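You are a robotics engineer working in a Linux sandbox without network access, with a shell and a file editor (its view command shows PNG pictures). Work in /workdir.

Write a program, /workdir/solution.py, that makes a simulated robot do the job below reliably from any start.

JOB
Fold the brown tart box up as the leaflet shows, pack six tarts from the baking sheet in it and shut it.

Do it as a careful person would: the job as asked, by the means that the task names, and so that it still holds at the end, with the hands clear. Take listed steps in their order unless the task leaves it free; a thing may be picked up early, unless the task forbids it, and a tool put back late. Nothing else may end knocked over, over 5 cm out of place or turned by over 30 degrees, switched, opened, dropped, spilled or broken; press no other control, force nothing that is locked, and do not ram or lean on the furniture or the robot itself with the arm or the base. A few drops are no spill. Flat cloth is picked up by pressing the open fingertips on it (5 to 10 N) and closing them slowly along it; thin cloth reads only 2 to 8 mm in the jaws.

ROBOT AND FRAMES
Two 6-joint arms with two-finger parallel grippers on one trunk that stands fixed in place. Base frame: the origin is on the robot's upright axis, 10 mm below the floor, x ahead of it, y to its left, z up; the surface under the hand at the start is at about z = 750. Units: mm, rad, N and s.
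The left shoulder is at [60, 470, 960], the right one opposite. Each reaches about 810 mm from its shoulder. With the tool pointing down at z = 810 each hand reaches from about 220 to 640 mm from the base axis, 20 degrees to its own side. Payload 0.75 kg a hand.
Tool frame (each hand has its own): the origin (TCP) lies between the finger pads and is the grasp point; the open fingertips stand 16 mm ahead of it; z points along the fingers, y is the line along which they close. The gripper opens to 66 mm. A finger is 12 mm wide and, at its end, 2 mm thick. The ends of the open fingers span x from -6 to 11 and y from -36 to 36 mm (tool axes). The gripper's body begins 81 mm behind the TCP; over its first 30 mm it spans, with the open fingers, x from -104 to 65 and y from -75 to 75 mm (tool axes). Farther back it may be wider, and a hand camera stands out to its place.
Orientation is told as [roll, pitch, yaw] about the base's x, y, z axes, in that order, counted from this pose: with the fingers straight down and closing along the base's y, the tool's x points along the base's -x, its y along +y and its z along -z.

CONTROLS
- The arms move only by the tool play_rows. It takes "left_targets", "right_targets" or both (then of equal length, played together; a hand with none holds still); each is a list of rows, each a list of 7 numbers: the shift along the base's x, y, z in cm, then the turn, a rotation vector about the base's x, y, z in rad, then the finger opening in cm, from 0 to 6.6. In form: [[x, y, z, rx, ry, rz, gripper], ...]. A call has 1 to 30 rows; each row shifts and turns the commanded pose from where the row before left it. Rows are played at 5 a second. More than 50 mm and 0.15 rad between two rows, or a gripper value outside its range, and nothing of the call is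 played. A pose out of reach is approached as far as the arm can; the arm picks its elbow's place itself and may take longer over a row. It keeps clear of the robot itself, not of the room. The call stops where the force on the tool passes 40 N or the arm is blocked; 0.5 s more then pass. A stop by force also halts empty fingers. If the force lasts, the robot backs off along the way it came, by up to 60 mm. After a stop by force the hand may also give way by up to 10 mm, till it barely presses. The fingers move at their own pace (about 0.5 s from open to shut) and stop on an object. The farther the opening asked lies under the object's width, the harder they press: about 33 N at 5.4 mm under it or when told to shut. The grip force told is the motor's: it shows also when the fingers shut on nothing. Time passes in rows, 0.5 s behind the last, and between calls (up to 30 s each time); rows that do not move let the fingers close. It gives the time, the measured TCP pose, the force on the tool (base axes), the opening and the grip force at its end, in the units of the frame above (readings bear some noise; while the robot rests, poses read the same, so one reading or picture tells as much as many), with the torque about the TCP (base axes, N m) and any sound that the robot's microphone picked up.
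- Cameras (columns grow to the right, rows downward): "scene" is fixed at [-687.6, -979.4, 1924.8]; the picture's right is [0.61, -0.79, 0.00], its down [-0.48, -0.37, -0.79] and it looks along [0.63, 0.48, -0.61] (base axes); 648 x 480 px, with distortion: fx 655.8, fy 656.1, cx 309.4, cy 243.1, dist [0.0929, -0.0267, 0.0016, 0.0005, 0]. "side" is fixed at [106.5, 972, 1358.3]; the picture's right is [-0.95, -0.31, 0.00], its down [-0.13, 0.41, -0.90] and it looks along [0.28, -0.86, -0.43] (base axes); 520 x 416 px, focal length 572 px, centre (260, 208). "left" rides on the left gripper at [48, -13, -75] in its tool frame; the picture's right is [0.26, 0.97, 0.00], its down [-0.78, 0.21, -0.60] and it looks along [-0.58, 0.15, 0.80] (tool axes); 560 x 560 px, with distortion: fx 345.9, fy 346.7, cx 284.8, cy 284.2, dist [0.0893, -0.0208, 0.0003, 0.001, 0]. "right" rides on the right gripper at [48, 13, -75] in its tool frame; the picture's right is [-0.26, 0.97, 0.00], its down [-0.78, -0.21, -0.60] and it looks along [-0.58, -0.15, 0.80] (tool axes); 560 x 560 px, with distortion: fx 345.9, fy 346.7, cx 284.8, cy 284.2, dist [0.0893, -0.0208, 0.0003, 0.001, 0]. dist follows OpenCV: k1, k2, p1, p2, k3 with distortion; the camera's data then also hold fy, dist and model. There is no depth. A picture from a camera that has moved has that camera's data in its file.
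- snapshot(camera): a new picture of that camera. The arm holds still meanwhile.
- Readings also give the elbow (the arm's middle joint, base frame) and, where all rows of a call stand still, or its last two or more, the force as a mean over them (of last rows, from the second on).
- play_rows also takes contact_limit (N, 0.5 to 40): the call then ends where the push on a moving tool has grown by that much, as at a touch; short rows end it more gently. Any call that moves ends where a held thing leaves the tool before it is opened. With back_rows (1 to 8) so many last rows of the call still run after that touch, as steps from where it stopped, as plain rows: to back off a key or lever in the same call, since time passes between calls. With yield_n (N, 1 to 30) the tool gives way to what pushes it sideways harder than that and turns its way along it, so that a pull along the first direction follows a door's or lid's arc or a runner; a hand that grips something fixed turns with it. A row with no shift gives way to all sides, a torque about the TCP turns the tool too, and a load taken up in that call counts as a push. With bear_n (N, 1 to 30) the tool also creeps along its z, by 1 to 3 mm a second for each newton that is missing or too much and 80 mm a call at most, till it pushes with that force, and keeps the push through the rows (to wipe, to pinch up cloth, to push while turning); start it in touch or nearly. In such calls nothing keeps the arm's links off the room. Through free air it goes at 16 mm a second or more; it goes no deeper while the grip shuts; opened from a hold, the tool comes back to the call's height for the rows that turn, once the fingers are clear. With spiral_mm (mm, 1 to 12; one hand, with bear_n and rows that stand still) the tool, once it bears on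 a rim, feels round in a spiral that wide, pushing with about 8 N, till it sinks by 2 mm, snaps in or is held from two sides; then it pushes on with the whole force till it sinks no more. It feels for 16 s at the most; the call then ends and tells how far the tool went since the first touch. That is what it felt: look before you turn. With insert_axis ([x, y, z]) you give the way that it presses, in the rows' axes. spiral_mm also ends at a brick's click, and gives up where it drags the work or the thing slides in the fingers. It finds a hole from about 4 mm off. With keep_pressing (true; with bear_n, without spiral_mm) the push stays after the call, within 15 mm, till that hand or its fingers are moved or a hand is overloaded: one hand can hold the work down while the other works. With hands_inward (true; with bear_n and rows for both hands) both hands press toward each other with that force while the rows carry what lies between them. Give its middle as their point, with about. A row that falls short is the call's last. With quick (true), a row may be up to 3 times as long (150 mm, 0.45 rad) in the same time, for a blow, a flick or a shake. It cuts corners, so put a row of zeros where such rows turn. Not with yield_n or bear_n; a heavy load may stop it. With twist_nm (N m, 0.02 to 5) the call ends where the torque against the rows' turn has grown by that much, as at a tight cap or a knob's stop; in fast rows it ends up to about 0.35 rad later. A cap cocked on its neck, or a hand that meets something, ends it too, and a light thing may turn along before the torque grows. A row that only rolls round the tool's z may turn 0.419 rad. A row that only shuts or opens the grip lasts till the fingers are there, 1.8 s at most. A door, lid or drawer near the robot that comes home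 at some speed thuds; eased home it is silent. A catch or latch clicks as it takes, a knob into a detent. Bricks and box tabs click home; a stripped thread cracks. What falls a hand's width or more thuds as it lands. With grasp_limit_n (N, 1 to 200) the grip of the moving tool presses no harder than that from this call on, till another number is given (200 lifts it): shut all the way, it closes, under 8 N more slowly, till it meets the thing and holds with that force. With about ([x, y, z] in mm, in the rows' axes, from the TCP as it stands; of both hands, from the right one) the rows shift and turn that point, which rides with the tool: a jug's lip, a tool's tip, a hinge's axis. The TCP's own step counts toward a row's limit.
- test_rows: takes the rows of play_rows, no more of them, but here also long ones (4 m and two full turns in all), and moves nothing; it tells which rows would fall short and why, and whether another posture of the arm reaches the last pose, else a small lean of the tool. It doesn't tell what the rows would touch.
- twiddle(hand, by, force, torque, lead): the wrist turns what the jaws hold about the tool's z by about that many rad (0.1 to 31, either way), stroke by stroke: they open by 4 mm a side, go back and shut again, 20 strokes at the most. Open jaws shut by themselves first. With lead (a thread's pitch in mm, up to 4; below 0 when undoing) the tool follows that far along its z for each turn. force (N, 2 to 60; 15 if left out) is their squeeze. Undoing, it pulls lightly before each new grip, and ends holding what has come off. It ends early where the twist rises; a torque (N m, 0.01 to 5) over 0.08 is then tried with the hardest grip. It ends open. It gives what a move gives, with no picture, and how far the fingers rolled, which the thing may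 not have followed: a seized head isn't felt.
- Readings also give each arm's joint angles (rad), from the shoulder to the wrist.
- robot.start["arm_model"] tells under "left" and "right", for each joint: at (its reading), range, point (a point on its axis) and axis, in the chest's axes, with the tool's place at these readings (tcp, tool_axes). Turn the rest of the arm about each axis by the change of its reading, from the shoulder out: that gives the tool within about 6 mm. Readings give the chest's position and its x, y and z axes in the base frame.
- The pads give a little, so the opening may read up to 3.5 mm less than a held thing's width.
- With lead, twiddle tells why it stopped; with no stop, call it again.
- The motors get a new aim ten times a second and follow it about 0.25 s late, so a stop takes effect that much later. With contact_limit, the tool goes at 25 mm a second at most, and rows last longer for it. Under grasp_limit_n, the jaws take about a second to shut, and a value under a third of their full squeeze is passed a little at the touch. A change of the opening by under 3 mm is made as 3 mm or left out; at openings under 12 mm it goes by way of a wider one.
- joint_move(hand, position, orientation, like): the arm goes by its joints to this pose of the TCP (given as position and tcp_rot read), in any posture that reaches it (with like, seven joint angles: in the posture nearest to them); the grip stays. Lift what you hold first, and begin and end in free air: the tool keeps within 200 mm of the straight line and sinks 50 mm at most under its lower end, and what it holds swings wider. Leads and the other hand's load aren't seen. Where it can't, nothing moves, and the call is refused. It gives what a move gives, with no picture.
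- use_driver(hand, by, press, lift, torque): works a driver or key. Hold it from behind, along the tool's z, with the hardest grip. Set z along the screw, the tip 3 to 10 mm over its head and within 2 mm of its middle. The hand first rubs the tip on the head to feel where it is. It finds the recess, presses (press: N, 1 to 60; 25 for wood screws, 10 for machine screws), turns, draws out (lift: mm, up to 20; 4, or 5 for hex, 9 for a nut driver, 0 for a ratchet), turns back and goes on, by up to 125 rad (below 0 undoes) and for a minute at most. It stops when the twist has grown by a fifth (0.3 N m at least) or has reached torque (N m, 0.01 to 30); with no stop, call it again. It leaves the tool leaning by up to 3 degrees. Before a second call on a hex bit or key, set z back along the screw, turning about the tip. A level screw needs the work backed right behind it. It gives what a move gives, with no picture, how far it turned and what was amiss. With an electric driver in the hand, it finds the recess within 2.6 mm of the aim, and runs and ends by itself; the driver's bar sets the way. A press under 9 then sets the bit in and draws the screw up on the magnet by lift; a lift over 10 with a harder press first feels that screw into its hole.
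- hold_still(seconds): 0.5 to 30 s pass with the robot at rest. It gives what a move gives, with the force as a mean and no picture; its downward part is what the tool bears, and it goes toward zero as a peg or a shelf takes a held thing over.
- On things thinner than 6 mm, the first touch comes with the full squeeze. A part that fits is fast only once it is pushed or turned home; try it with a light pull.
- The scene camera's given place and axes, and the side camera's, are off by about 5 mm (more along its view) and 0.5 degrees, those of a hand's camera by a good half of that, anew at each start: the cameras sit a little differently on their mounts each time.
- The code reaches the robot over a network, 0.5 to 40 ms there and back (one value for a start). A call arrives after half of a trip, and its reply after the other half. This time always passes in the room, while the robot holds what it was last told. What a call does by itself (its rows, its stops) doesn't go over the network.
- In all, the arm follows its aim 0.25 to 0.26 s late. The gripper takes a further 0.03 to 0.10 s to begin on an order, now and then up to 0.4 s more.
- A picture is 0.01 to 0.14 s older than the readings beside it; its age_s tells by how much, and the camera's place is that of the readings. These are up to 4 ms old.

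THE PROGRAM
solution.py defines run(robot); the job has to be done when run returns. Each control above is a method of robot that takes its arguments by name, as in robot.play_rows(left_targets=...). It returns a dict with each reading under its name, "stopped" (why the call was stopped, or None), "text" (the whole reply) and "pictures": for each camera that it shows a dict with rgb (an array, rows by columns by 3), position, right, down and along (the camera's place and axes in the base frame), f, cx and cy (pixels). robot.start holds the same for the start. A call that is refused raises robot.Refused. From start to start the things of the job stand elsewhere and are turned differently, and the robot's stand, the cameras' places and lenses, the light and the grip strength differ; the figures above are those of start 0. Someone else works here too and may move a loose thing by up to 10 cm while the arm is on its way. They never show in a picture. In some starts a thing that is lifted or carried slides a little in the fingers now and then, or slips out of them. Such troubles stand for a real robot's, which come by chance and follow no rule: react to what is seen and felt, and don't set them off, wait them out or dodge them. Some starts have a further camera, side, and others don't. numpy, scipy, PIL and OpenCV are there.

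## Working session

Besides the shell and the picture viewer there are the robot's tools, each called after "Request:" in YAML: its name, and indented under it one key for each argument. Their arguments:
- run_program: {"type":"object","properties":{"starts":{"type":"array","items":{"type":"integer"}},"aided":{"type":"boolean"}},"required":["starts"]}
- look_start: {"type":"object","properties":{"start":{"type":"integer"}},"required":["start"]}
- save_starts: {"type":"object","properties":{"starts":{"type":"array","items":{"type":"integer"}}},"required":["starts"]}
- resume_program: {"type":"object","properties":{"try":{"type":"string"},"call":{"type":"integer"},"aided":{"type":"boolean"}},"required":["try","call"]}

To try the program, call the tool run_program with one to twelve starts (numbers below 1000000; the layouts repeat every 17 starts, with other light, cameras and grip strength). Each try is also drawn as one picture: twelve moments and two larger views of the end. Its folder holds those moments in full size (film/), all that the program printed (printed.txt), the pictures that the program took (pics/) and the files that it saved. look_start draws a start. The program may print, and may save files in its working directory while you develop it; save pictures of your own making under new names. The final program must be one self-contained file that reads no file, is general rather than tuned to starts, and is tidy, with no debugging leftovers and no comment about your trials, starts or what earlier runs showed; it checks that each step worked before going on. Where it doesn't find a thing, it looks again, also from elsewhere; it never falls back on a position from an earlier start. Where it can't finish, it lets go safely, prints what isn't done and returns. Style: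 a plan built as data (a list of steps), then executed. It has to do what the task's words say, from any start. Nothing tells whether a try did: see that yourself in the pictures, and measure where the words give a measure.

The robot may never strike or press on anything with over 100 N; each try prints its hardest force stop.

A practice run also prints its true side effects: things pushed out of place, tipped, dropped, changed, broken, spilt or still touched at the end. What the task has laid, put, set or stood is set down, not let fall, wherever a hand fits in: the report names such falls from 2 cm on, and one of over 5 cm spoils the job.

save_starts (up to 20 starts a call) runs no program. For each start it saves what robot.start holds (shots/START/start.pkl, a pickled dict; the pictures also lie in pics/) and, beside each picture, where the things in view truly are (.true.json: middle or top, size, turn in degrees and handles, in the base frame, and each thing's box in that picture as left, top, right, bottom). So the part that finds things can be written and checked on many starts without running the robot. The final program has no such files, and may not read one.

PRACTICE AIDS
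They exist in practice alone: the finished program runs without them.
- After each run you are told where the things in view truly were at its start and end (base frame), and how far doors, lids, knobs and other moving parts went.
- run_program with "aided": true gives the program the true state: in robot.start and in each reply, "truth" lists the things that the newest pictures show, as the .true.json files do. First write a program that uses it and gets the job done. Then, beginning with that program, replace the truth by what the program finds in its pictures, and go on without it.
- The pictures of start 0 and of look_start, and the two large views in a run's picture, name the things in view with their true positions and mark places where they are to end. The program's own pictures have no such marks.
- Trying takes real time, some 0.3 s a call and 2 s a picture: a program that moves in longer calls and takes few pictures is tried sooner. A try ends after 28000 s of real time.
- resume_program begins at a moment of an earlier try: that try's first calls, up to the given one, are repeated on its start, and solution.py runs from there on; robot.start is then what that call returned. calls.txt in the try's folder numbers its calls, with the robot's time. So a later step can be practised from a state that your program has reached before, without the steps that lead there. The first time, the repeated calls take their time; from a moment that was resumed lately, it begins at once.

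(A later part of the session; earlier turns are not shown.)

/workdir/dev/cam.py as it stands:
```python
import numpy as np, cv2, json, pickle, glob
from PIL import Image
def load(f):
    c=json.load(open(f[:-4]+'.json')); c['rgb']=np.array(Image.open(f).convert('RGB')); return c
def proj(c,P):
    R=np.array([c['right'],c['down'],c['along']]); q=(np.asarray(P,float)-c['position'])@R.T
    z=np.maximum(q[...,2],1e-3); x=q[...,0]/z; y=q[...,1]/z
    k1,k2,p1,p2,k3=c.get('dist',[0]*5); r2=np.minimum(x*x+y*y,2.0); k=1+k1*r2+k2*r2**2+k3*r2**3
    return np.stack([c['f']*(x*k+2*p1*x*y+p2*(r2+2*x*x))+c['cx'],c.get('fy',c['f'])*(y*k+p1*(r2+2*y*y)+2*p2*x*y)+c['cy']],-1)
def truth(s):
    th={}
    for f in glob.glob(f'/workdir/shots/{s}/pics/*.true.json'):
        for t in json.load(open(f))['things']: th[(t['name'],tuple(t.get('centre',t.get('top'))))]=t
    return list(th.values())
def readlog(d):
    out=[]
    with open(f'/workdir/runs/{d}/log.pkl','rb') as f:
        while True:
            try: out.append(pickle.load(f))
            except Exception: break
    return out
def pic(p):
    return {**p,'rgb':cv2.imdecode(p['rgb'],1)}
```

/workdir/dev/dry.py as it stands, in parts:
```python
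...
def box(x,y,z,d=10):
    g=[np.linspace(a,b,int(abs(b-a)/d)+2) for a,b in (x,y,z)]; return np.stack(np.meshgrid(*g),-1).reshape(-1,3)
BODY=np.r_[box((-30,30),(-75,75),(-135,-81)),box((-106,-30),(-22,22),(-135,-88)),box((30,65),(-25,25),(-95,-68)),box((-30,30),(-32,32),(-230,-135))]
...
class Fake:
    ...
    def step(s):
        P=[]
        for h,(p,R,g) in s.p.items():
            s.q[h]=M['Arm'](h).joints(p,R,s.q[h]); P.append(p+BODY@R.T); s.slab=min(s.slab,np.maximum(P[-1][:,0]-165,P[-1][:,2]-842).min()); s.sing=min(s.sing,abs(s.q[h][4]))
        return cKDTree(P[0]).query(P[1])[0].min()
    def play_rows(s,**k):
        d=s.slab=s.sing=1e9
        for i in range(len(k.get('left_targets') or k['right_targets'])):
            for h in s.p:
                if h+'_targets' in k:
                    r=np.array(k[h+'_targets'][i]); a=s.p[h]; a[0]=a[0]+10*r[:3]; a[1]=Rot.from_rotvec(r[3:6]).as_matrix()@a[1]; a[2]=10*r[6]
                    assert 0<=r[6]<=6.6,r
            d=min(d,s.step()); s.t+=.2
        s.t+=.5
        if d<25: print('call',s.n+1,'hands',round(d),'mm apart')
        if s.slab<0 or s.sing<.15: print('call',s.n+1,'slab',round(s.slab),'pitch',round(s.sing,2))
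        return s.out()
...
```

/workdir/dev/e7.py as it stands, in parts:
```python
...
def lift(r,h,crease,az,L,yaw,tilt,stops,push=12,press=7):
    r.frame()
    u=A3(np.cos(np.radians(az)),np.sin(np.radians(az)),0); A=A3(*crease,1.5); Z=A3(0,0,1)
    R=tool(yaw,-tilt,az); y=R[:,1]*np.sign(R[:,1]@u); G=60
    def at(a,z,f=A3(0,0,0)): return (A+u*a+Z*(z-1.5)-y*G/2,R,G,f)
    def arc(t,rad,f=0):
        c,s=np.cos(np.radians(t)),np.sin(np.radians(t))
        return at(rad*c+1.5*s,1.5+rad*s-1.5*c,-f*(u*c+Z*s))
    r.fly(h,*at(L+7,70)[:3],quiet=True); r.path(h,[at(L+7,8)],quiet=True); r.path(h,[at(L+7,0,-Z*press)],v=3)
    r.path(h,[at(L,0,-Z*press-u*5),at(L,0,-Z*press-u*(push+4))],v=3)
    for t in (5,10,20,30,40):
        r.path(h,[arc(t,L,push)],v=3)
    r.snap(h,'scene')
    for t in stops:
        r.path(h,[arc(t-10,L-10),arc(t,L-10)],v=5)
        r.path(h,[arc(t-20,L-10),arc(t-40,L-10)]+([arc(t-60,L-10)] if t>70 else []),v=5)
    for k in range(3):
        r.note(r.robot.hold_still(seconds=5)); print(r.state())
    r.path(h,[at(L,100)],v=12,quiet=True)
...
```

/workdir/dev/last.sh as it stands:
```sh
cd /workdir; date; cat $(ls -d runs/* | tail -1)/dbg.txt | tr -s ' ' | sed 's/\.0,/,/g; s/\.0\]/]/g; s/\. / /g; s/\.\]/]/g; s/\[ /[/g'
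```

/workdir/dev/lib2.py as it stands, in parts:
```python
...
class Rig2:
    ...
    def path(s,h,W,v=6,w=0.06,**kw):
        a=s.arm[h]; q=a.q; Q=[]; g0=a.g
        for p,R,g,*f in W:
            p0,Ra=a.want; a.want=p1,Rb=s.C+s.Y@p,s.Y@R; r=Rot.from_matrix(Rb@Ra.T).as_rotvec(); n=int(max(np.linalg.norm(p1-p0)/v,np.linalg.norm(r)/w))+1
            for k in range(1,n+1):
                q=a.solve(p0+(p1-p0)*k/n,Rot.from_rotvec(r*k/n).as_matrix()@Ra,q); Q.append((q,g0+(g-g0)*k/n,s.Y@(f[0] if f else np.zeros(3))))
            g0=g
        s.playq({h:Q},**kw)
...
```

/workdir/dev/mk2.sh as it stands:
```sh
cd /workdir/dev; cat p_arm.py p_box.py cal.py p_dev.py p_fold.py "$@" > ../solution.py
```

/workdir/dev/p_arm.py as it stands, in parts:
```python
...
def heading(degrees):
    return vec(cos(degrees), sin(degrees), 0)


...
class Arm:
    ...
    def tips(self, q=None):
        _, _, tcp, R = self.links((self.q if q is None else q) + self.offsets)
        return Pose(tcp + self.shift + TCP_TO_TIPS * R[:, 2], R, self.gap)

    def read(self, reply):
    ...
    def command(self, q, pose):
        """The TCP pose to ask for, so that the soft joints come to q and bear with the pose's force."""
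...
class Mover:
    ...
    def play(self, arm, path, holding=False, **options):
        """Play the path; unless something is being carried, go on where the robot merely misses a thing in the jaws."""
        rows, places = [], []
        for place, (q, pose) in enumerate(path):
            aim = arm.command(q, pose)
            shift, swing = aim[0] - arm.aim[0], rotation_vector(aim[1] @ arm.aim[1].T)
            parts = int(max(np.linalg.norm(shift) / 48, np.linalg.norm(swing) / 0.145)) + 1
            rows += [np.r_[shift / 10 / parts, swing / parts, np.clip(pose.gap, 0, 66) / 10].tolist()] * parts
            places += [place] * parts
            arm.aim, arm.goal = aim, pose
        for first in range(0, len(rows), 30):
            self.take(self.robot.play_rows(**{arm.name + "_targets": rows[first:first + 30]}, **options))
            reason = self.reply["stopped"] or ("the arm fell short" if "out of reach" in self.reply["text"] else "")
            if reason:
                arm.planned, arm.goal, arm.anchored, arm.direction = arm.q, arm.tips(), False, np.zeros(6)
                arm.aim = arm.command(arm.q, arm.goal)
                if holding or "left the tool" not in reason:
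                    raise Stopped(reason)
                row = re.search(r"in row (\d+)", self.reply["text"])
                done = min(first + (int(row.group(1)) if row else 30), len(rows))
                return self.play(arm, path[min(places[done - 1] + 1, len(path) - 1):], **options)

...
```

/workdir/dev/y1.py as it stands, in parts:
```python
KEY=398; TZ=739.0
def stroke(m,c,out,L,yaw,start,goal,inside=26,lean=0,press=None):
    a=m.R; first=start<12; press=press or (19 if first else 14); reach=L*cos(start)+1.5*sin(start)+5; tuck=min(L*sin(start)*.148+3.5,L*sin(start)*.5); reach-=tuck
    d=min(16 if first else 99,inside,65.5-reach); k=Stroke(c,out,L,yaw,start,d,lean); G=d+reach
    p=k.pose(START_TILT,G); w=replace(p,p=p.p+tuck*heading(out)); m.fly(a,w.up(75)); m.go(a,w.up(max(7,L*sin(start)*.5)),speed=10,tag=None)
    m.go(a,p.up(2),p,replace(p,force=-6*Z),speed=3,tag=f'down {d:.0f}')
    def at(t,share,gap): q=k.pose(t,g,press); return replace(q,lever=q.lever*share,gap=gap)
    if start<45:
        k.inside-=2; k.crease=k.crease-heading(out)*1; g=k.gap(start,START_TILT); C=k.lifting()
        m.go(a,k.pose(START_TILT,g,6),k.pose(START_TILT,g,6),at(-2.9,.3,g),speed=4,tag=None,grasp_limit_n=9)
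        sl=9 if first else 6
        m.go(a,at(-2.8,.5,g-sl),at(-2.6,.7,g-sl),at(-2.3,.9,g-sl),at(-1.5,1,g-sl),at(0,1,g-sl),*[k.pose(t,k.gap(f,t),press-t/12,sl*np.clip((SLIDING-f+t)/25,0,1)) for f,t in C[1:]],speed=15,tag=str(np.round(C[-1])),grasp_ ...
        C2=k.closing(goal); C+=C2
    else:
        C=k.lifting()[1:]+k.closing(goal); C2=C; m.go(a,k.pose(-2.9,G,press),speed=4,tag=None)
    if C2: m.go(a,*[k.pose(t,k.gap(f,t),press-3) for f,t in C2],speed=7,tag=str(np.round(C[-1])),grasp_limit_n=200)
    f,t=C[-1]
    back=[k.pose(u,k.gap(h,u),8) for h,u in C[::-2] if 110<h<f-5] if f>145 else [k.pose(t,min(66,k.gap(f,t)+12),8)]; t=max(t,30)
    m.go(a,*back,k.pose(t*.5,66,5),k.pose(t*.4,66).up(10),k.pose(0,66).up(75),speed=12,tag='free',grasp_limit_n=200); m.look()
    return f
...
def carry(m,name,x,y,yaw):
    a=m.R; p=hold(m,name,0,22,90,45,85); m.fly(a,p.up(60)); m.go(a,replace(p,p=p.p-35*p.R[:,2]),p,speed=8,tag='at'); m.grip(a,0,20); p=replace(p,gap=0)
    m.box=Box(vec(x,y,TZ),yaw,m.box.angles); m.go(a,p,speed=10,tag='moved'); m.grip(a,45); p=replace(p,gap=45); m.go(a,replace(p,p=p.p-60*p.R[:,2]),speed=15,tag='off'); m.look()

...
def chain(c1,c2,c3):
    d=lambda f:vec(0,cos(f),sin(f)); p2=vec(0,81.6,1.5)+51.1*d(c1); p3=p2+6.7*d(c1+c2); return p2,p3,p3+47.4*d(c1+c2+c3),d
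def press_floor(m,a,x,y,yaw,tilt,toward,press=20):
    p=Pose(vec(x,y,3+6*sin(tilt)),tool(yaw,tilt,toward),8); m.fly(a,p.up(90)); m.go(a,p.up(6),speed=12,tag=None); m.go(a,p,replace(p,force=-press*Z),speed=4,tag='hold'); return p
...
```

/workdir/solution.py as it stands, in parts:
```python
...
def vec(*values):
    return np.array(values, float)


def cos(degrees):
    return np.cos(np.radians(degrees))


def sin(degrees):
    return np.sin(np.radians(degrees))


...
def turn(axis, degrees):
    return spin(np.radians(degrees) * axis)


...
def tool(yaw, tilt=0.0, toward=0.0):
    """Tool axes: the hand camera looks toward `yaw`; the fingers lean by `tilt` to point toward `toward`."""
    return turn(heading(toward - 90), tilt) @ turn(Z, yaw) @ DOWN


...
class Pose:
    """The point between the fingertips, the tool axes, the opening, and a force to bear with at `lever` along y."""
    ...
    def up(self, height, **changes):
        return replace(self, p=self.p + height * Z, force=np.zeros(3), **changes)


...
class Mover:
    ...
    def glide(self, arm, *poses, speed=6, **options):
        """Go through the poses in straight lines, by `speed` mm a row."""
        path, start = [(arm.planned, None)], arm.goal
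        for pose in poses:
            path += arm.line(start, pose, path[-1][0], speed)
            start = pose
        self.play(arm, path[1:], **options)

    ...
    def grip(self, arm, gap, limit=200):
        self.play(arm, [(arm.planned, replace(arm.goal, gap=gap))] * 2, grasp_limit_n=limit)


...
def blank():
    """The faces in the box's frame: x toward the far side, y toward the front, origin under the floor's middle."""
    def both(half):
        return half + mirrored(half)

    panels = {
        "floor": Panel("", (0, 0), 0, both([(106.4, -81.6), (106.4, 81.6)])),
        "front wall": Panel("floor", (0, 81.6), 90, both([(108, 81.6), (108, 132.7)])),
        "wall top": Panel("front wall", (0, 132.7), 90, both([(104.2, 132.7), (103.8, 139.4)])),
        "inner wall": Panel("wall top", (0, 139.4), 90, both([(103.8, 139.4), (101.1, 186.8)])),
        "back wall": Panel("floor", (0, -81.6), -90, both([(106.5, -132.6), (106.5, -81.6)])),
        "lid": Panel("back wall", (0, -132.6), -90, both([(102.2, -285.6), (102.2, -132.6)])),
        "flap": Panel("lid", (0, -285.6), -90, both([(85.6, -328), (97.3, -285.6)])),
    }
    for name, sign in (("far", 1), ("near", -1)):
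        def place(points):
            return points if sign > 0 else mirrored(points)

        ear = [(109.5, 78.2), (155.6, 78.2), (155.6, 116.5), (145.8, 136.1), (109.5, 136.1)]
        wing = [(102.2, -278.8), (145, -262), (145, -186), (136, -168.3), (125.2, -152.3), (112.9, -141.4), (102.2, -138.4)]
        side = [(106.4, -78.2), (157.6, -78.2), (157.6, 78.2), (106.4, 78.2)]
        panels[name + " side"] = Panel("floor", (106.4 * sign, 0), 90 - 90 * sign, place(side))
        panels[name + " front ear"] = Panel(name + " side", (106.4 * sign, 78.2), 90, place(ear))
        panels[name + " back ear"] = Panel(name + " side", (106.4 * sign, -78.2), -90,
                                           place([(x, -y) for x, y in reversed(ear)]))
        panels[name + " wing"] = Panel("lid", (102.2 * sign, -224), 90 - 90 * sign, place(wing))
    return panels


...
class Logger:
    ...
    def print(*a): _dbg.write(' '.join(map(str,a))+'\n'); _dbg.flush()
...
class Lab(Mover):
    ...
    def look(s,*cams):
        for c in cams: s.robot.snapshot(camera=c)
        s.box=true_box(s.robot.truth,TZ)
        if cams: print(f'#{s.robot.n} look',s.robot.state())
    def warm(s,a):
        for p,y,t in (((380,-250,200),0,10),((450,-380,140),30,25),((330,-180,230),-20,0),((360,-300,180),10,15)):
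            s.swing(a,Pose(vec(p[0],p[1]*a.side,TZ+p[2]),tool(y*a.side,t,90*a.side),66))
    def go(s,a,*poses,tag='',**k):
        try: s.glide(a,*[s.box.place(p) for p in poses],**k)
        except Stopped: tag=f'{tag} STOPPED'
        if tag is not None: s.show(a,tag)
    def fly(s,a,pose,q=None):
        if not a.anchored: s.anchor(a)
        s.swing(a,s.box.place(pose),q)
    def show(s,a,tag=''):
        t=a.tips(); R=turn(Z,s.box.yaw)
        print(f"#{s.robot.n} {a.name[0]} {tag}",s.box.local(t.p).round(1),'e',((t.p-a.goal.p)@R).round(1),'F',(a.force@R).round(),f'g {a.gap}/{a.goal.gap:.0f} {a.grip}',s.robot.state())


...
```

```bash
cd /workdir
cat >> dev/y1.py <<'E'
def vee(x,c1,rho,gap,tilt=45,lean=18):
    d=lambda f:vec(0,cos(f),sin(f)); E=vec(x,81.6,1.5)+59.3*d(c1)+1.5*d(c1-90); R=tool(0,tilt,-90); sg=np.sign(R[1,1])
    tip=E-(59.3-rho)*d(max(c1,90-tilt-5.5))
    return Pose(tip-sg*R[:,1]*gap/2,R@turn(Y,-lean),gap)
def straddle(x,c,r,gap=None,yaw=0):
    _,p3,_,d=chain(*c); f=sum(c); R=tool(yaw); tip=p3+1.5*d(f-90)+r*d(f)+x*X
    if gap is None: gap=83.1-tip[1]
    return Pose(tip+Y*gap/2,R,gap)
E
cat > dev/x10.py <<'E'
def run(robot):
    m=Lab(robot); m.warm(m.R); m.warm(m.L)
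    m.fly(m.R,Pose(vec(0,0,150),tool(90),66)); m.look('right')
    for i in range(2): stroke(m,vec(0,81.6),90,59.3,0,m.box.angles['front wall'],80,26,press=20)
    m.fly(m.R,Pose(vec(0,0,150),tool(90),66)); m.look('right')
    carry(m,'far side',385,-195,0)
    m.fly(m.R,Pose(vec(0,0,150),tool(90),66)); m.look('right')
    h=press_floor(m,m.R,10,-45,90,25,90)
    a=m.L; x=-62; c=max(m.box.angles['front wall'],15); p=vee(x,c,43,66)
    m.fly(a,replace(p,p=p.p+vec(0,70,60))); m.look('left'); m.go(a,replace(p,p=p.p+vec(0,60,0)),p,speed=6,tag='under')
    m.go(a,*[vee(x,f,r,66) for f,r in ((c+8,42),(40,41),(50,40),(60,38),(70,36),(80,33),(92,31))],speed=7,tag='up')
    m.go(a,vee(x,91,31,48),vee(x,91,16,47),speed=4,tag='vee')
    m.look('left','right')
    m.go(m.R,h.up(0),h.up(130),speed=12,tag='off'); b=m.R; x=58
    q=straddle(x,(90,8,102),33,50); m.fly(b,q.up(70)); m.look('right','left')
    m.go(b,q.up(5),straddle(x,(90,10,112),33,34),speed=6,tag='on')
    g=a.goal; m.glide(a,replace(g,p=g.p+vec(0,0,15),gap=66),replace(g,p=g.p+vec(0,80,50),gap=66),replace(g,p=g.p+vec(0,140,90),gap=66),speed=12); m.show(a,'away')
    for C in ((90,12,120),(90,20,125),(90,40,120),(90,65,105),(90,90,90)):
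        m.go(b,straddle(x,C,33),speed=4,tag=str(C))
    m.grip(b,0); m.show(b,'pinch'); m.glide(b,replace(b.goal,force=-15*Z)); m.show(b,'press'); m.look('left','right'); m.glide(b,b.goal.up(0)); m.grip(b,40); m.show(b,'open'); m.glide(b,b.goal.up(100),speed=15)
    m.look('left','right','scene')
E
sh dev/mk2.sh y1.py x10.py; python3 dev/dry.py 5 031_start5; python3 - <<'E'
import runpy,numpy as np
M=runpy.run_path('/workdir/solution.py'); print(M['vee'](0,90,30,47))
E
```

```text
call 38 slab 52 pitch 0.09
call 40 slab 43 pitch 0.0
call 41 slab 47 pitch 0.11
call 50 hands 24 mm apart
call 51 hands 24 mm apart
call 51 slab 59 pitch 0.1
call 52 slab 66 pitch 0.1
call 53 slab 66 pitch 0.1
call 54 slab 66 pitch 0.1
call 55 slab 66 pitch 0.1
call 56 slab 66 pitch 0.1
call 57 slab 66 pitch 0.1
call 58 slab 66 pitch 0.1
call 61 slab 66 pitch 0.1
call 62 slab 66 pitch 0.1
call 63 slab 66 pitch 0.1
ok 66 calls 123 s
Pose(p=array([-0.  , 66.48, 48.12]), R=array([[-0.95,  0.  ,  0.31],
       [-0.22,  0.71, -0.67],
       [-0.22, -0.71, -0.67]]), gap=47, force=array([0., 0., 0.]), lever=0.0)
```

```bash
cd /workdir; for t in "45 0" "45 -5" "35 18" "33 10" "45 35" "55 18"; do set -- $t; sed "s/tilt=45,lean=18/tilt=$1,lean=$2/" dev/y1.py > dev/y1t.py; sh dev/mk2.sh y1t.py x10.py; echo "== $t"; python3 dev/dry.py 5 031_start5 2>&1 | awk 'NR<7' | tr '\n' ';'; echo; done
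```

```text
== 45 0
call 49 hands 3 mm apart;call 50 hands 2 mm apart;ok 65 calls 116 s;
== 45 -5
call 49 hands 2 mm apart;call 50 hands 1 mm apart;ok 65 calls 116 s;
== 35 18
Traceback (most recent call last):;  File "/workdir/dev/dry.py", line 51, in <module>;    M=runpy.run_path('/workdir/solution.py'); f=Fake(int(sys.argv[1])); M['run'](f); print('ok',f.n,'calls',round(f.t),'s');                                                                        ~~~~~~~~^^^;  File "/workdir/solution.py", line 546, in run;    m.go(a,*[vee(x,f,r,66) for f,r in ((c+8,42),(40,41),(50,40),(60,38),(70,36),(80,33),(92,31))],speed=7,tag='up');
== 33 10
Traceback (most recent call last):;  File "/workdir/dev/dry.py", line 51, in <module>;    M=runpy.run_path('/workdir/solution.py'); f=Fake(int(sys.argv[1])); M['run'](f); print('ok',f.n,'calls',round(f.t),'s');                                                                        ~~~~~~~~^^^;  File "/workdir/solution.py", line 546, in run;    m.go(a,*[vee(x,f,r,66) for f,r in ((c+8,42),(40,41),(50,40),(60,38),(70,36),(80,33),(92,31))],speed=7,tag='up');
== 45 35
call 38 slab 35 pitch 0.01;ok 65 calls 116 s;
== 55 18
call 38 slab 55 pitch 0.03;call 41 slab 41 pitch 0.1;call 42 slab 43 pitch 0.11;call 45 slab 43 pitch 0.11;call 46 slab 43 pitch 0.11;call 49 slab 43 pitch 0.11;
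```

```bash
cd /workdir; sed -i "s/tilt=45,lean=18/tilt=45,lean=0/; s/def straddle(x,c,r,gap=None,yaw=0)/def straddle(x,c,r,gap=None,yaw=180)/" dev/y1.py; sh dev/mk2.sh y1.py x10.py; python3 dev/dry.py 5 031_start5
```

```text
call 49 hands 2 mm apart
call 50 hands 2 mm apart
ok 65 calls 115 s
```

Request:
resume_program:
  try: "031_start5"
  call: 301
  aided: true

```text
start 5: the program ran to its end; ended at 794 s after 66 calls; force stops 0; side effects: none; picture: runs/032_start5/film.png
truly, at the start (base frame, mm): brown tart box middle [398.0, -130.0, 742.0], turned -178.0 degrees; tart middle [463.0, 313.0, 754.0], turned 78.0 degrees; brown tart box inside top [398.0, -132.0, 743.0], turned -178.0 degrees; tart middle [568.0, 272.0, 754.0], turned 41.0 degrees; tart middle [594.0, 202.0, 754.0], turned -33.0 degrees; tart middle [543.0, 341.0, 754.0], turned 115.0 degrees; tart middle [515.0, 173.0, 754.0], turned -70.0 degrees; tart middle [489.0, 243.0, 754.0], turned 4.0 degrees; brown tart box front wall middle [395.0, -23.0, 742.0], turned to -0.0 degrees (shut 90.0, open 0.0); brown tart box wall top middle [394.0, 6.0, 742.0], turned to -0.0 degrees (shut 90.0, open 0.0); brown tart box inner wall middle [393.0, 34.0, 742.0], turned to -0.0 degrees (shut 90.0, open 0.0); brown tart box right front ear middle [263.0, -27.0, 742.0], turned to -0.0 degrees (shut 90.0, open 0.0); brown tart box right side middle [266.0, -134.0, 742.0], turned to 0.0 degrees (shut 90.0, open 0.0); baking sheet middle [529.0, 257.0, 745.0], turned 20.0 degrees; brown tart box left front ear middle [527.0, -19.0, 742.0], turned to -0.0 degrees (shut 90.0, open 0.0); brown tart box left side middle [530.0, -126.0, 742.0], turned to 0.0 degrees (shut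 90.0, open 0.0)
truly, at the end (base frame, mm): brown tart box middle [382.0, -201.0, 742.0], turned -175.0 degrees; tart middle [463.0, 313.0, 754.0], turned 78.0 degrees; brown tart box inside top [382.0, -203.0, 743.0], turned -175.0 degrees; tart middle [568.0, 272.0, 754.0], turned 41.0 degrees; tart middle [594.0, 202.0, 754.0], turned -33.0 degrees; tart middle [543.0, 341.0, 754.0], turned 115.0 degrees; tart middle [515.0, 173.0, 754.0], turned -70.0 degrees; tart middle [489.0, 243.0, 754.0], turned 4.0 degrees; brown tart box left front ear middle [468.0, -98.0, 775.0], turned to 54.7 degrees (shut 90.0, open 0.0); brown tart box inner wall middle [369.0, -58.0, 794.0], turned to 26.9 degrees (shut 90.0, open 0.0); brown tart box wall top middle [370.0, -74.0, 771.0], turned to -1.3 degrees (shut 90.0, open 0.0); brown tart box front wall middle [372.0, -99.0, 755.0], turned to 32.7 degrees (shut 90.0, open 0.0); brown tart box left side middle [499.0, -190.0, 765.0], turned to 66.2 degrees (shut 90.0, open 0.0); brown tart box right front ear middle [280.0, -117.0, 775.0], turned to 58.9 degrees (shut 90.0, open 0.0); brown tart box left back ear middle [484.0, -283.0, 775.0], turned to 63.6 degrees (shut 90.0, open 0.0); brown tart box right side middle [266.0, -212.0, 765.0], turned to 66.2 degrees (shut 90.0, open 0.0)
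truly, parts that move: brown tart box front wall turns from 90 (shut) to 0 (open) degrees: -0 at the start, -2.1 to 71.5 on the way, 32.7 at the end; brown tart box wall top turns from 90 (shut) to 0 (open) degrees: -0 at the start, -4 to 12 on the way, -1.3 at the end; brown tart box inner wall turns from 90 (shut) to 0 (open) degrees: -0 at the start, -0 to 143.1 on the way, 26.9 at the end; brown tart box right front ear turns from 90 (shut) to 0 (open) degrees: -0 at the start, -0 to 81 on the way, 58.9 at the end; brown tart box right side turns from 90 (shut) to 0 (open) degrees: 0 at the start, 0 to 77.2 on the way, 66.2 at the end; brown tart box left front ear turns from 90 (shut) to 0 (open) degrees: -0 at the start, -0 to 76.9 on the way, 54.7 at the end; brown tart box left side turns from 90 (shut) to 0 (open) degrees: 0 at the start, 0 to 84.5 on the way, 66.2 at the end; brown tart box right back ear turns from 90 (shut) to 0 (open) degrees: 64.4 at the start, 64 to 64.4 on the way, 64 at the end
```

```bash
cd /workdir; sh dev/last.sh
```

```text
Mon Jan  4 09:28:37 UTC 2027
#12 look c3=75 c2=1 FFE=61 NFE=59 FS=77 NS=77 NBE=64 FBE=64 FW=67 NW=72 flap=67 box=(398, -267, 742, 5, 0)
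#15 r down 1 [-0.2 116.7 4.5] e [-0.2 3.6 3.5] F [4 3 15] g 65.7/66 0.1 c3=6 c2=-4 c1=-2 box=(398, -267, 743, 5, 0)
#17 r [48 45] [-2.9 99.5 20 ] e [-2.9 -2 -4.1] F [5 8 17] g 46.6/48 0.0 c3=28 c2=0 c1=0 FFE=60 box=(400, -282, 742, 6, 0)
#18 r free [-0.5 115.6 77.2] e [-0.5 1.2 -0.5] F [-6 -5 -1] g 65.7/66 0.1 box=(400, -283, 742, 6, 0)
#21 r down 1 [-0 113.4 4.8] e [-0 0.3 3.8] F [-5 -4 17] g 65.1/66 0.1 c3=5 c2=-3 c1=-2 box=(400, -283, 743, 6, 0)
#23 r [48 45] [-3.3 99 19.6] e [-3.3 -2.4 -4.6] F [4 8 19] g 46.2/48 0.0 c3=26 c2=0 c1=0 box=(400, -295, 742, 7, 0)
#24 r free [-0.2 115.5 78.9] e [-0.2 1.1 1.2] F [-2 -2 -4] g 65.9/66 0.0 box=(401, -296, 742, 7, 0)
#26 look 
#28 r at [108.5 -0.6 23.8] e [0.1 -0.6 0.3] F [2 1 4] g 44.9/45 0.0 
#30 r moved [107.7 0.3 23.1] e [-0.7 0.3 -0.3] F [-10 -6 2] g 2.1/0 20.6 FS=84 box=(384, -195, 742, 1, 0)
#32 r off [112.9 -0.8 81.8] e [-0.7 -0.8 -1.4] F [0 0 -6] g 44.7/45 0.1 FS=78 box=(384, -195, 742, 0, 0)
#34 look 
#37 r hold [8.6 -47 6.1] e [-1.4 -2 0.6] F [-5 -0 29] g 7.3/8 0.0 
#39 look box=(384, -195, 742, 1, 0)
#40 l under [-49.5 112.6 26.8] e [12.5 9.2 -1.6] F [-4 12 5] g 65.9/66 0.0 c3=42 c2=1 c1=5 NFE=77
#41 l up [-48.8 67.2 54.9] e [13.2 8.5 -1 ] F [-7 15 4] g 65.9/66 0.1 c1=72 NFE=81 NS=66 box=(385, -195, 742, 1, 0)
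#42 TEXT stopped in row 6 (left hand): the held thing left the tool; the commanded pose is now the measured one
#43 l vee [-62 66.4 34.7] e [-0 0.2 0.5] F [-3 9 4] g 48.5/47 0.4 c3=27 c2=-1 c1=43 NFE=64 box=(382, -207, 742, 5, 0)
#45 look box=(381, -207, 742, 5, 0)
#46 r off [20.8 -38 153.5] e [10.8 7 17.9] F [-1 1 -5] g 7.3/8 0.1 c1=39 FFE=61 NFE=61 FS=66 box=(381, -208, 742, 5, 0)
#49 look 
#50 r on [69 75.8 66.9] e [11 7.1 23.9] F [3 1 3] g 34.0/34 0.0 
#51 l away [-42.7 221.7 122.4] e [-1.8 -0.8 -1.7] F [4 -8 -5] g 65.9/66 0.1 c1=36 FFE=60 NFE=59 box=(381, -206, 742, 5, 0)
#52 r (90, 12, 120) [68.3 74.5 60.7] e [10.3 5.6 22.6] F [-1 -0 3] g 28.3/28 0.0 
#53 r (90, 20, 125) [68.3 80.7 56.3] e [10.3 9.6 23.6] F [-6 -5 1] g 25.2/24 0.1 
#54 r (90, 40, 120) [69.6 83.8 51.9] e [11.6 9.9 24.7] F [-5 -4 2] g 18.3/19 0.1 
#55 r (90, 65, 105) [68.3 85.1 47.5] e [10.3 9.4 24.4] F [-6 -5 2] g 15.3/15 0.2 
#56 r (90, 90, 90) [68.9 88.1 44 ] e [10.9 9.8 24.4] F [-9 -7 1] g 9.9/10 0.2 
#57 r pinch [69.4 88.3 43.8] e [11.4 10.1 24.2] F [-10 -7 1] g 0.0/0 25.9 
#58 r press [66.6 85 32.9] e [8.6 6.7 13.3] F [2 0 2] g 0.0/0 25.4 
#60 look 
#62 r open [65.5 83.9 33.5] e [7.7 7.6 13.9] F [-3 -2 -2] g 39.9/40 0.0 c1=33 FFE=55 box=(382, -202, 742, 5, 0)
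#66 look box=(382, -201, 742, 5, 0)
```

```bash
cd /workdir
python3 - <<'E'
s=open('dev/p_arm.py').read()
s=s.replace("""                arm.planned, arm.goal, arm.anchored, arm.direction = arm.q, arm.tips(), False, np.zeros(6)
                arm.aim = arm.command(arm.q, arm.goal)
""","""                for each in self.arms.values():
                    each.planned, each.goal, each.anchored, each.direction = each.q, each.tips(), False, np.zeros(6)
                    each.aim = each.command(each.q, each.goal)
""")
open('dev/p_arm.py','w').write(s)
s=open('dev/y1.py').read()
s=s.replace("inside=26,lean=0,press=None):","inside=26,lean=0,press=None,over=0):").replace("w=replace(p,p=p.p+tuck*heading(out))","w=replace(p,p=p.p+(tuck+over)*heading(out))")
s=s.replace("def straddle(x,c,r,gap=None,yaw=180)","def straddle(x,c,r,gap=None,yaw=180,lean=0)").replace("return Pose(tip+Y*gap/2,R,gap)","return Pose(tip+Y*gap/2,R@turn(Y,lean),gap)")
open('dev/y1.py','w').write(s)
s=open('dev/x10.py').read()
s=s.replace("80,26,press=20)","80,26,press=20,over=max(0,48*cos(m.box.angles['front wall']+m.box.angles['inner wall'])))").replace("range(2)","range(3)")
open('dev/x10.py','w').write(s)
s=open('dev/dry.py').read()
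s=s.replace("        return cKDTree(P[0]).query(P[1])[0].min()","        d,i=cKDTree(P[0]).query(P[1]); s.where=(BODY[i[d.argmin()]],BODY[d.argmin()]); return d.min()").replace("'mm apart')","'mm apart',s.where)")
open('dev/dry.py','w').write(s)
E
sh dev/mk2.sh y1.py x10.py; python3 dev/dry.py 5 031_start5
```

```text
call 55 hands 2 mm apart (array([-12.86, -75.  , -81.  ]), array([-106. ,  -22. ,  -97.4]))
call 56 hands 2 mm apart (array([-30., -75., -81.]), array([ -30.,  -75., -135.]))
ok 71 calls 131 s
```

```bash
cd /workdir; sed -i "s/gap=None,yaw=180,lean=0/gap=None,yaw=0,lean=0/" dev/y1.py; sh dev/mk2.sh y1.py x10.py; python3 dev/dry.py 5 031_start5;  for l in 15 -15; do sed "s/gap=None,yaw=0,lean=0/gap=None,yaw=0,lean=$l/" dev/y1.py > dev/y1t.py; sh dev/mk2.sh y1t.py x10.py; python3 dev/dry.py 5 031_start5 2>&1 | tail -3; done; sed "s/R=tool(0,tilt,-90); sg/R=tool(180,tilt,-90); sg/" dev/y1.py > dev/y1t.py; sh dev/mk2.sh y1t.py x10.py; python3 dev/dry.py 5 031_start5 2>&1 | tail -3
```

```text
call 55 hands 3 mm apart (array([-106. ,  -22. , -106.8]), array([ 12.86,  75.  , -81.  ]))
call 56 hands 2 mm apart (array([-30., -75., -81.]), array([  30.,   75., -135.]))
ok 71 calls 132 s
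call 55 hands 14 mm apart (array([-106. ,  -22. , -116.2]), array([ 30.,  75., -81.]))
call 56 hands 10 mm apart (array([-106.,  -22.,  -88.]), array([  30.,   75., -135.]))
ok 71 calls 132 s
call 55 hands 2 mm apart (array([-68. , -13.2, -97.4]), array([ 30.,  75., -81.]))
call 56 hands 2 mm apart (array([-30., -75., -81.]), array([  30.,   75., -135.]))
ok 71 calls 132 s
call 46 slab 40 pitch 0.0
call 57 hands 21 mm apart (array([ 65.,  25., -68.]), array([  30.,   75., -135.]))
ok 72 calls 139 s
```

```bash
cd /workdir; sed -i "s/gap=None,yaw=0,lean=0/gap=None,yaw=0,lean=10/" dev/y1.py; sed -i "s/x=-62/x=-78/; s/x=58/x=66/; s/press_floor(m,m.R,10,/press_floor(m,m.R,-20,/; s/vec(0,80,50)/vec(-25,60,40)/; s/vec(0,140,90)/vec(-50,160,90)/" dev/x10.py; sh dev/mk2.sh y1.py x10.py; python3 dev/dry.py 5 031_start5
```

```text
ok 71 calls 132 s
```

Request:
resume_program:
  try: "031_start5"
  call: 301
  aided: true

```text
start 5: the program ran to its end; ended at 810 s after 71 calls; force stops 0; side effects: none; picture: runs/033_start5/film.png
truly, at the start (base frame, mm): brown tart box middle [398.0, -130.0, 742.0], turned -178.0 degrees; tart middle [463.0, 313.0, 754.0], turned 78.0 degrees; brown tart box inside top [398.0, -132.0, 743.0], turned -178.0 degrees; tart middle [568.0, 272.0, 754.0], turned 41.0 degrees; tart middle [594.0, 202.0, 754.0], turned -33.0 degrees; tart middle [543.0, 341.0, 754.0], turned 115.0 degrees; tart middle [515.0, 173.0, 754.0], turned -70.0 degrees; tart middle [489.0, 243.0, 754.0], turned 4.0 degrees; brown tart box front wall middle [395.0, -23.0, 742.0], turned to -0.0 degrees (shut 90.0, open 0.0); brown tart box wall top middle [394.0, 6.0, 742.0], turned to -0.0 degrees (shut 90.0, open 0.0); brown tart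 box inner wall middle [393.0, 34.0, 742.0], turned to -0.0 degrees (shut 90.0, open 0.0); brown tart box right front ear middle [263.0, -27.0, 742.0], turned to -0.0 degrees (shut 90.0, open 0.0); brown tart box right side middle [266.0, -134.0, 742.0], turned to 0.0 degrees (shut 90.0, open 0.0); baking sheet middle [529.0, 257.0, 745.0], turned 20.0 degrees; brown tart box left front ear middle [527.0, -19.0, 742.0], turned to -0.0 degrees (shut 90.0, open 0.0); brown tart box left side middle [530.0, -126.0, 742.0], turned to 0.0 degrees (shut 90.0, open 0.0)
truly, at the end (base frame, mm): brown tart box middle [392.0, -271.0, 742.0], turned -178.0 degrees; tart middle [463.0, 313.0, 754.0], turned 78.0 degrees; brown tart box inside top [392.0, -273.0, 743.0], turned -178.0 degrees; tart middle [568.0, 272.0, 754.0], turned 41.0 degrees; tart middle [594.0, 202.0, 754.0], turned -33.0 degrees; tart middle [543.0, 341.0, 754.0], turned 115.0 degrees; tart middle [515.0, 173.0, 754.0], turned -70.0 degrees; tart middle [489.0, 243.0, 754.0], turned 4.0 degrees; brown tart box inner wall middle [388.0, -140.0, 790.0], turned to 75.0 degrees (shut 90.0, open 0.0); brown tart box left front ear middle [487.0, -170.0, 774.0], turned to 46.3 degrees (shut 90.0, open 0.0); brown tart box wall top middle [388.0, -139.0, 764.0], turned to -0.3 degrees (shut 90.0, open 0.0); brown tart box front wall middle [389.0, -166.0, 752.0], turned to 23.8 degrees (shut 90.0, open 0.0); brown tart box left side middle [509.0, -267.0, 765.0], turned to 65.0 degrees (shut 90.0, open 0.0); brown tart box right front ear middle [299.0, -180.0, 774.0], turned to 58.8 degrees (shut 90.0, open 0.0); brown tart box right side middle [278.0, -274.0, 766.0], turned to 72.4 degrees (shut 90.0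, open 0.0); brown tart box left back ear middle [489.0, -359.0, 776.0], turned to 63.4 degrees (shut 90.0, open 0.0)
truly, parts that move: brown tart box front wall turns from 90 (shut) to 0 (open) degrees: -0 at the start, -0 to 91.4 on the way, 23.8 at the end; brown tart box wall top turns from 90 (shut) to 0 (open) degrees: -0 at the start, -4.2 to 11.5 on the way, -0.3 at the end; brown tart box inner wall turns from 90 (shut) to 0 (open) degrees: -0 at the start, -0 to 99.7 on the way, 75 at the end; brown tart box right front ear turns from 90 (shut) to 0 (open) degrees: -0 at the start, -0 to 102.3 on the way, 58.8 at the end; brown tart box right side turns from 90 (shut) to 0 (open) degrees: 0 at the start, 0 to 77.1 on the way, 72.4 at the end; brown tart box left front ear turns from 90 (shut) to 0 (open) degrees: -0 at the start, -0 to 102.5 on the way, 46.3 at the end; brown tart box left side turns from 90 (shut) to 0 (open) degrees: 0 at the start, 0 to 83.3 on the way, 65 at the end; brown tart box right back ear turns from 90 (shut) to 0 (open) degrees: 64.2 at the start, 63.9 to 64.2 on the way, 63.9 at the end
```

```bash
cd /workdir; sh dev/last.sh
```

```text
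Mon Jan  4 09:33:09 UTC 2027
#12 look c3=75 c2=1 FFE=61 NFE=59 FS=77 NS=77 NBE=64 FBE=64 FW=67 NW=72 flap=67 box=(398, -267, 742, 5, 0)
#15 r down 1 [-0.3 113.1 2.1] e [-0.3 0 1.2] F [1 3 11] g 65.7/66 0.0 
#17 r [48 45] [-2 99.9 23.8] e [-2 -1.6 -0.3] F [3 7 23] g 54.2/48 6.6 c3=87 c2=4 c1=44 FFE=67 NFE=66 FS=69 NS=68 box=(400, -271, 742, 6, 0)
#18 r free [-0.9 114.5 77.7] e [-0.9 0.1 0 ] F [-5 -4 -1] g 65.9/66 0.0 c3=75 c2=2 c1=16 FFE=61 NFE=59
#21 r down 9 [0.2 104.4 2 ] e [0.2 -0.9 1 ] F [2 2 12] g 65.7/66 0.1 
#23 r [70 45] [-3.8 90.7 22.1] e [-3.8 -2.5 -1.5] F [2 7 21] g 52.3/50 7.1 c3=76 c1=65 FFE=78 NFE=78 FS=67 NS=67 box=(402, -278, 742, 8, 0)
#24 r free [-0.8 106.9 78.6] e [-0.8 0.4 0.9] F [-2 -1 -4] g 65.9/66 0.1 c3=75 c1=30 FFE=61 NFE=59 box=(402, -279, 742, 8, 0)
#27 r down 16 [-1.1 96.9 2.1] e [-1.1 -1.4 1.1] F [2 2 8] g 65.9/66 0.0 
#29 r [90 44] [-4 80.9 17.5] e [-4 -3 -2.9] F [3 7 19] g 41.8/44 0.0 c3=63 c2=0 c1=91 FFE=102 NFE=102 box=(403, -283, 742, 9, 0)
#30 r free [-0.8 100.2 79.8] e [-0.8 0.6 2.1] F [0 -0 -6] g 65.9/66 0.0 c3=66 c1=43 FFE=64 NFE=65 box=(404, -285, 742, 9, 0)
#32 look 
#34 r at [106.9 1.1 24.5] e [-1.4 1.1 1.1] F [2 0 3] g 44.9/45 0.1 
#36 r moved [106 1.1 24.4] e [-2.3 1.1 0.9] F [-11 -6 1] g 2.1/0 20.8 c1=36 FFE=77 FS=83 box=(382, -195, 742, 0, 0)
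#38 r off [113.4 -0.2 84.4] e [-0.2 -0.2 1.2] F [-0 -0 -5] g 44.7/45 0.1 FFE=70 FS=77
#40 look 
#43 r hold [-20.2 -46.2 6.2] e [-0.2 -1.2 0.7] F [-2 -0 25] g 8.6/8 0.0 NFE=59 box=(383, -194, 742, 0, 0)
#45 look 
#46 l under [-76.7 95.1 49 ] e [1.3 0.7 0.8] F [-3 8 4] g 65.9/66 0.1 c3=86 c2=2 c1=66 NFE=81 NS=66
#47 l up [-73.2 63 55.1] e [4.8 4.3 -0.8] F [-7 14 6] g 65.9/66 0.0 c3=74 c2=0 c1=78 NFE=85 NS=67
#48 l vee [-71.8 66.7 49.7] e [6.2 0.4 15.5] F [-10 25 23] g 58.6/47 29.1 c3=95 c2=-4 c1=65 NFE=79 NS=70 box=(385, -199, 742, 1, 0)
#50 look 
#51 r off [-18.2 -48.8 135.7] e [1.8 -3.8 0.2] F [-0 1 -6] g 8.8/8 0.1 c3=96 c2=-3 c1=63 FFE=79 NS=71 box=(387, -202, 742, 1, 0)
#54 look c3=98 c1=61 FFE=78 NFE=78 FS=72 NS=72 box=(388, -204, 742, 1, 0)
#55 r on [66.7 77.3 57.7] e [0.7 8.6 14.7] F [5 5 20] g 34.0/34 0.0 c3=100 c2=-2 c1=59 FS=73 NS=73 box=(386, -207, 742, 0, 0)
#56 l away [-129.7 239.1 122.4] e [-0.9 0.6 -1.7] F [4 -7 -6] g 65.7/66 0.0 c3=80 c2=2 c1=30 FFE=61 NFE=60 FS=74 NS=74 box=(377, -242, 742, -4, 0)
#57 r (90, 12, 120) [65.2 67.8 38.8] e [-0.8 -1 0.6] F [1 2 4] g 28.6/28 0.8 FFE=59 FS=73 box=(377, -246, 742, -4, 0)
#58 r (90, 20, 125) [65.5 72.2 33.8] e [-0.5 1.1 1.1] F [-9 -7 3] g 22.9/24 1.1 c3=82 c1=27 FFE=52 NFE=59 FS=70 NS=72 box=(377, -247, 743, -4, 1)
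#59 r (90, 40, 120) [64.8 74.4 27.6] e [-1.2 0.6 0.3] F [-9 -7 4] g 17.6/19 1.2 c3=79 c1=24 FFE=46 FS=68 FBE=63 box=(377, -250, 743, -4, 1)
#60 r (90, 65, 105) [64.5 75.8 24.6] e [-1.5 0 1.4] F [-9 -7 4] g 13.7/15 0.5 c3=76 c2=1 FFE=44 FS=66 box=(379, -253, 743, -3, 1)
#61 r (90, 90, 90) [64.8 77.9 20.1] e [-1.2 -0.3 0.5] F [-9 -7 4] g 10.7/10 0.1 c3=75 c1=21 FFE=42 FS=65 box=(380, -253, 743, -3, 1)
#62 r pinch [66.7 79.9 21.5] e [0.7 1.7 1.9] F [-4 -3 4] g 5.0/0 32.8 c3=72 c2=7 c1=20 FFE=43 box=(391, -257, 742, 1, 0)
#63 r press [64.7 78.5 11.1] e [-1.3 0.3 -8.5] F [-1 -0 7] g 5.0/0 33.0 c3=78 c2=12 c1=8 FFE=38 box=(394, -264, 742, 3, 0)
#65 look FFE=37
#67 r open [63.9 136.4 12.7] e [-1.9 0.3 -6.9] F [-6 -4 -0] g 39.9/40 0.0 c3=75 c2=0 c1=12 FFE=42 box=(392, -271, 742, 2, 0)
#71 look c1=24 FFE=46
```

```bash
cd /workdir; python3 - <<'E'
import sys; sys.path.insert(0,'dev')
from cam import *
L=readlog('033_start5')
for i in (17,18,23,24,29,30,32,46,47,48):
    n,k,o=L[i]; print(i,n,list(o['pictures']),{t['name'][15:]:t['now'] for t in o.get('truth',[]) if 'now' in t and 'back' not in t['name'] and 'lid' not in t['name']})
for i in (23,29,47):
    for c,p in L[i][2]['pictures'].items(): cv2.imwrite(f'/tmp/p{i}_{c}.png',pic(p)['rgb'][...,::-1])
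E
ls /tmp/p*_*.png
```

```text
17 play_rows [] {'front wall': 44.3, 'inner wall': 87.1, 'wall top': 4.5, 'right front ear': 66.1, 'left front ear': 66.9, 'right side': 67.8, 'left side': 68.7}
18 play_rows [] {'inner wall': 75.2, 'wall top': 1.5, 'front wall': 16.2, 'left front ear': 60.6, 'right front ear': 59.1, 'left side': 68.7, 'right side': 67.8}
23 play_rows [] {'front wall': 64.6, 'wall top': 2.5, 'inner wall': 75.9, 'right front ear': 77.7, 'left front ear': 77.7, 'right side': 66.6, 'left side': 66.6}
24 play_rows [] {'inner wall': 75.3, 'wall top': 1.5, 'front wall': 29.5, 'left front ear': 60.6, 'right front ear': 59.1, 'left side': 66.6, 'right side': 66.6}
29 play_rows [] {'front wall': 91.4, 'wall top': 0.4, 'inner wall': 62.9, 'right front ear': 102.3, 'left front ear': 102.5, 'right side': 67.1, 'left side': 66.9}
30 play_rows [] {'inner wall': 66.1, 'wall top': 0.4, 'front wall': 42.9, 'left front ear': 64.4, 'right front ear': 64.6, 'left side': 66.9, 'right side': 67.1}
32 snapshot ['right'] {'inner wall': 66.1, 'wall top': 0.4, 'front wall': 42.9, 'right side': 67.1, 'left side': 66.9, 'right front ear': 64.6}
46 play_rows [] {'right front ear': 81.2, 'wall top': 2.0, 'inner wall': 85.5, 'front wall': 65.9, 'right side': 66.5}
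47 play_rows [] {'right front ear': 85.4, 'inner wall': 73.8, 'wall top': 0.1, 'front wall': 78.1, 'right side': 67.3}
48 play_rows [] {'right front ear': 79.3, 'inner wall': 94.9, 'wall top': -4.2, 'front wall': 64.8, 'right side': 69.9}ls: cannot access '/tmp/p*_*.png': No such file or directory
```

```bash
cd /workdir
python3 - <<'E'
s=open('dev/y1.py').read()
s=s.replace("press=None,over=0):","press=None,over=0,stay=False):").replace("    f,t=C[-1]\n    back=","    f,t=C[-1]\n    if stay: return k,t\n    back=")
s+='''
def cap(x,y,z,gap,tilt=45):
    R=tool(0,tilt,-90); return Pose(vec(x,y,z)+np.sign(R[1,1])*R[:,1]*gap/2,R,gap)
'''
open('dev/y1.py','w').write(s)
E
cat > dev/x11.py <<'E'
def run(robot):
    m=Lab(robot); m.warm(m.R); m.warm(m.L); a,b=m.L,m.R
    m.fly(m.R,Pose(vec(0,0,150),tool(90),66)); m.look('right')
    carry(m,'far side',385,-185,0)
    m.fly(m.R,Pose(vec(0,60,150),tool(0),66)); m.look('right'); x=-78
    m.fly(a,cap(x-20,200,190,60))
    k,t=stroke(m,vec(12,81.6),90,59.3,0,m.box.angles['front wall'],96,26,press=20,stay=True); m.look('left')
    m.go(a,cap(x,49,115,60),cap(x,49,85,60),speed=12,tag='over')
    for z in (70,60,50): m.go(a,cap(x,49,z,53),speed=4,tag='cap')
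    m.look('left','right')
    g=b.goal; s=np.sign(g.R[1,1]); g=replace(g,p=g.p+s*g.R[:,1]*(66-g.gap)/2,gap=66,lever=-s*33); m.glide(b,g,g.up(3),replace(g.up(3),p=g.p+3*Z-70*g.R[:,2]),replace(g.up(3),p=g.p+70*Z-90*g.R[:,2]),speed=10); m.show(b,'off'); x=66; m.look()
    q=straddle(x,(90,8,102),33,50); m.fly(b,q.up(70)); m.look('right','left')
    m.go(b,q.up(5),straddle(x,(90,10,112),33,34),speed=6,tag='on')
    g=a.goal; m.glide(a,replace(g,p=g.p+vec(0,0,15),gap=66),replace(g,p=g.p+vec(-25,60,40),gap=66),replace(g,p=g.p+vec(-50,160,90),gap=66),speed=12); m.show(a,'away')
    for C in ((90,12,120),(90,20,125),(90,40,120),(90,65,105),(90,90,90)):
        m.go(b,straddle(x,C,33),speed=4,tag=str(C))
    m.grip(b,0); m.show(b,'pinch'); m.glide(b,replace(b.goal,force=-15*Z)); m.show(b,'press'); m.look('left','right'); m.glide(b,b.goal.up(0)); m.grip(b,40); m.show(b,'open'); m.glide(b,b.goal.up(100),speed=15)
    m.look('left','right','scene')
E
sh dev/mk2.sh y1.py x11.py; python3 dev/dry.py 5 033_start5 24; sed -n '324,327p' runs/033_start5/calls.txt
```

```text
ok 54 calls 86 s
324 730.2 s play_rows
325 733.8 s play_rows
326 734.8 s play_rows
327 736.7 s play_rows
```

Request:
resume_program:
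  try: "033_start5"
  call: 325
  aided: true

```text
start 5: the program ran to its end; ended at 826 s after 54 calls; force stops 2, the hardest at 40 N; side effects: none; picture: runs/034_start5/film.png
truly, at the start (base frame, mm): brown tart box middle [398.0, -130.0, 742.0], turned -178.0 degrees; tart middle [463.0, 313.0, 754.0], turned 78.0 degrees; brown tart box inside top [398.0, -132.0, 743.0], turned -178.0 degrees; tart middle [568.0, 272.0, 754.0], turned 41.0 degrees; tart middle [594.0, 202.0, 754.0], turned -33.0 degrees; tart middle [543.0, 341.0, 754.0], turned 115.0 degrees; tart middle [515.0, 173.0, 754.0], turned -70.0 degrees; tart middle [489.0, 243.0, 754.0], turned 4.0 degrees; brown tart box front wall middle [395.0, -23.0, 742.0], turned to -0.0 degrees (shut 90.0, open 0.0); brown tart box wall top middle [394.0, 6.0, 742.0], turned to -0.0 degrees (shut 90.0, open 0.0); brown tart box inner wall middle [393.0, 34.0, 742.0], turned to -0.0 degrees (shut 90.0, open 0.0); brown tart box right front ear middle [263.0, -27.0, 742.0], turned to -0.0 degrees (shut 90.0, open 0.0); brown tart box right side middle [266.0, -134.0, 742.0], turned to 0.0 degrees (shut 90.0, open 0.0); baking sheet middle [529.0, 257.0, 745.0], turned 20.0 degrees; brown tart box left front ear middle [527.0, -19.0, 742.0], turned to -0.0 degrees (shut 90.0, open 0.0); brown tart box left side middle [530.0, -126.0, 742.0], turned to 0.0 degrees (shut 90.0, open 0.0)
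truly, at the end (base frame, mm): brown tart box middle [402.0, -166.0, 742.0], turned -177.0 degrees; tart middle [463.0, 313.0, 754.0], turned 78.0 degrees; brown tart box inside top [403.0, -168.0, 743.0], turned -177.0 degrees; tart middle [568.0, 272.0, 754.0], turned 41.0 degrees; tart middle [594.0, 202.0, 754.0], turned -33.0 degrees; tart middle [543.0, 341.0, 754.0], turned 115.0 degrees; tart middle [515.0, 173.0, 754.0], turned -70.0 degrees; tart middle [489.0, 243.0, 754.0], turned 4.0 degrees; brown tart box inner wall middle [397.0, -68.0, 807.0], turned to 75.7 degrees (shut 90.0, open 0.0); brown tart box left front ear middle [482.0, -78.0, 773.0], turned to 79.1 degrees (shut 90.0, open 0.0); brown tart box wall top middle [396.0, -53.0, 786.0], turned to 1.5 degrees (shut 90.0, open 0.0); brown tart box left side middle [514.0, -160.0, 767.0], turned to 77.9 degrees (shut 90.0, open 0.0); brown tart box front wall middle [397.0, -70.0, 763.0], turned to 54.5 degrees (shut 90.0, open 0.0); brown tart box right front ear middle [315.0, -87.0, 772.0], turned to 80.0 degrees (shut 90.0, open 0.0); brown tart box left back ear middle [494.0, -252.0, 772.0], turned to 63.5 degrees (shut 90.0, open 0.0); brown tart box right side middle [291.0, -172.0, 767.0], turned to 79.2 degrees (shut 90.0, open 0.0)
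truly, parts that move: brown tart box front wall turns from 90 (shut) to 0 (open) degrees: -0 at the start, -0 to 96.6 on the way, 54.5 at the end; brown tart box wall top turns from 90 (shut) to 0 (open) degrees: -0 at the start, -0 to 4.5 on the way, 1.5 at the end; brown tart box inner wall turns from 90 (shut) to 0 (open) degrees: -0 at the start, -0 to 95.1 on the way, 75.7 at the end; brown tart box right front ear turns from 90 (shut) to 0 (open) degrees: -0 at the start, -0 to 121.9 on the way, 80 at the end; brown tart box right side turns from 90 (shut) to 0 (open) degrees: 0 at the start, 0 to 79.2 on the way, 79.2 at the end; brown tart box left front ear turns from 90 (shut) to 0 (open) degrees: -0 at the start, -0 to 120.9 on the way, 79.1 at the end; brown tart box left side turns from 90 (shut) to 0 (open) degrees: 0 at the start, 0 to 83.3 on the way, 77.9 at the end; brown tart box right back ear turns from 90 (shut) to 0 (open) degrees: 64.2 at the start, 64 to 64.2 on the way, 64 at the end
```

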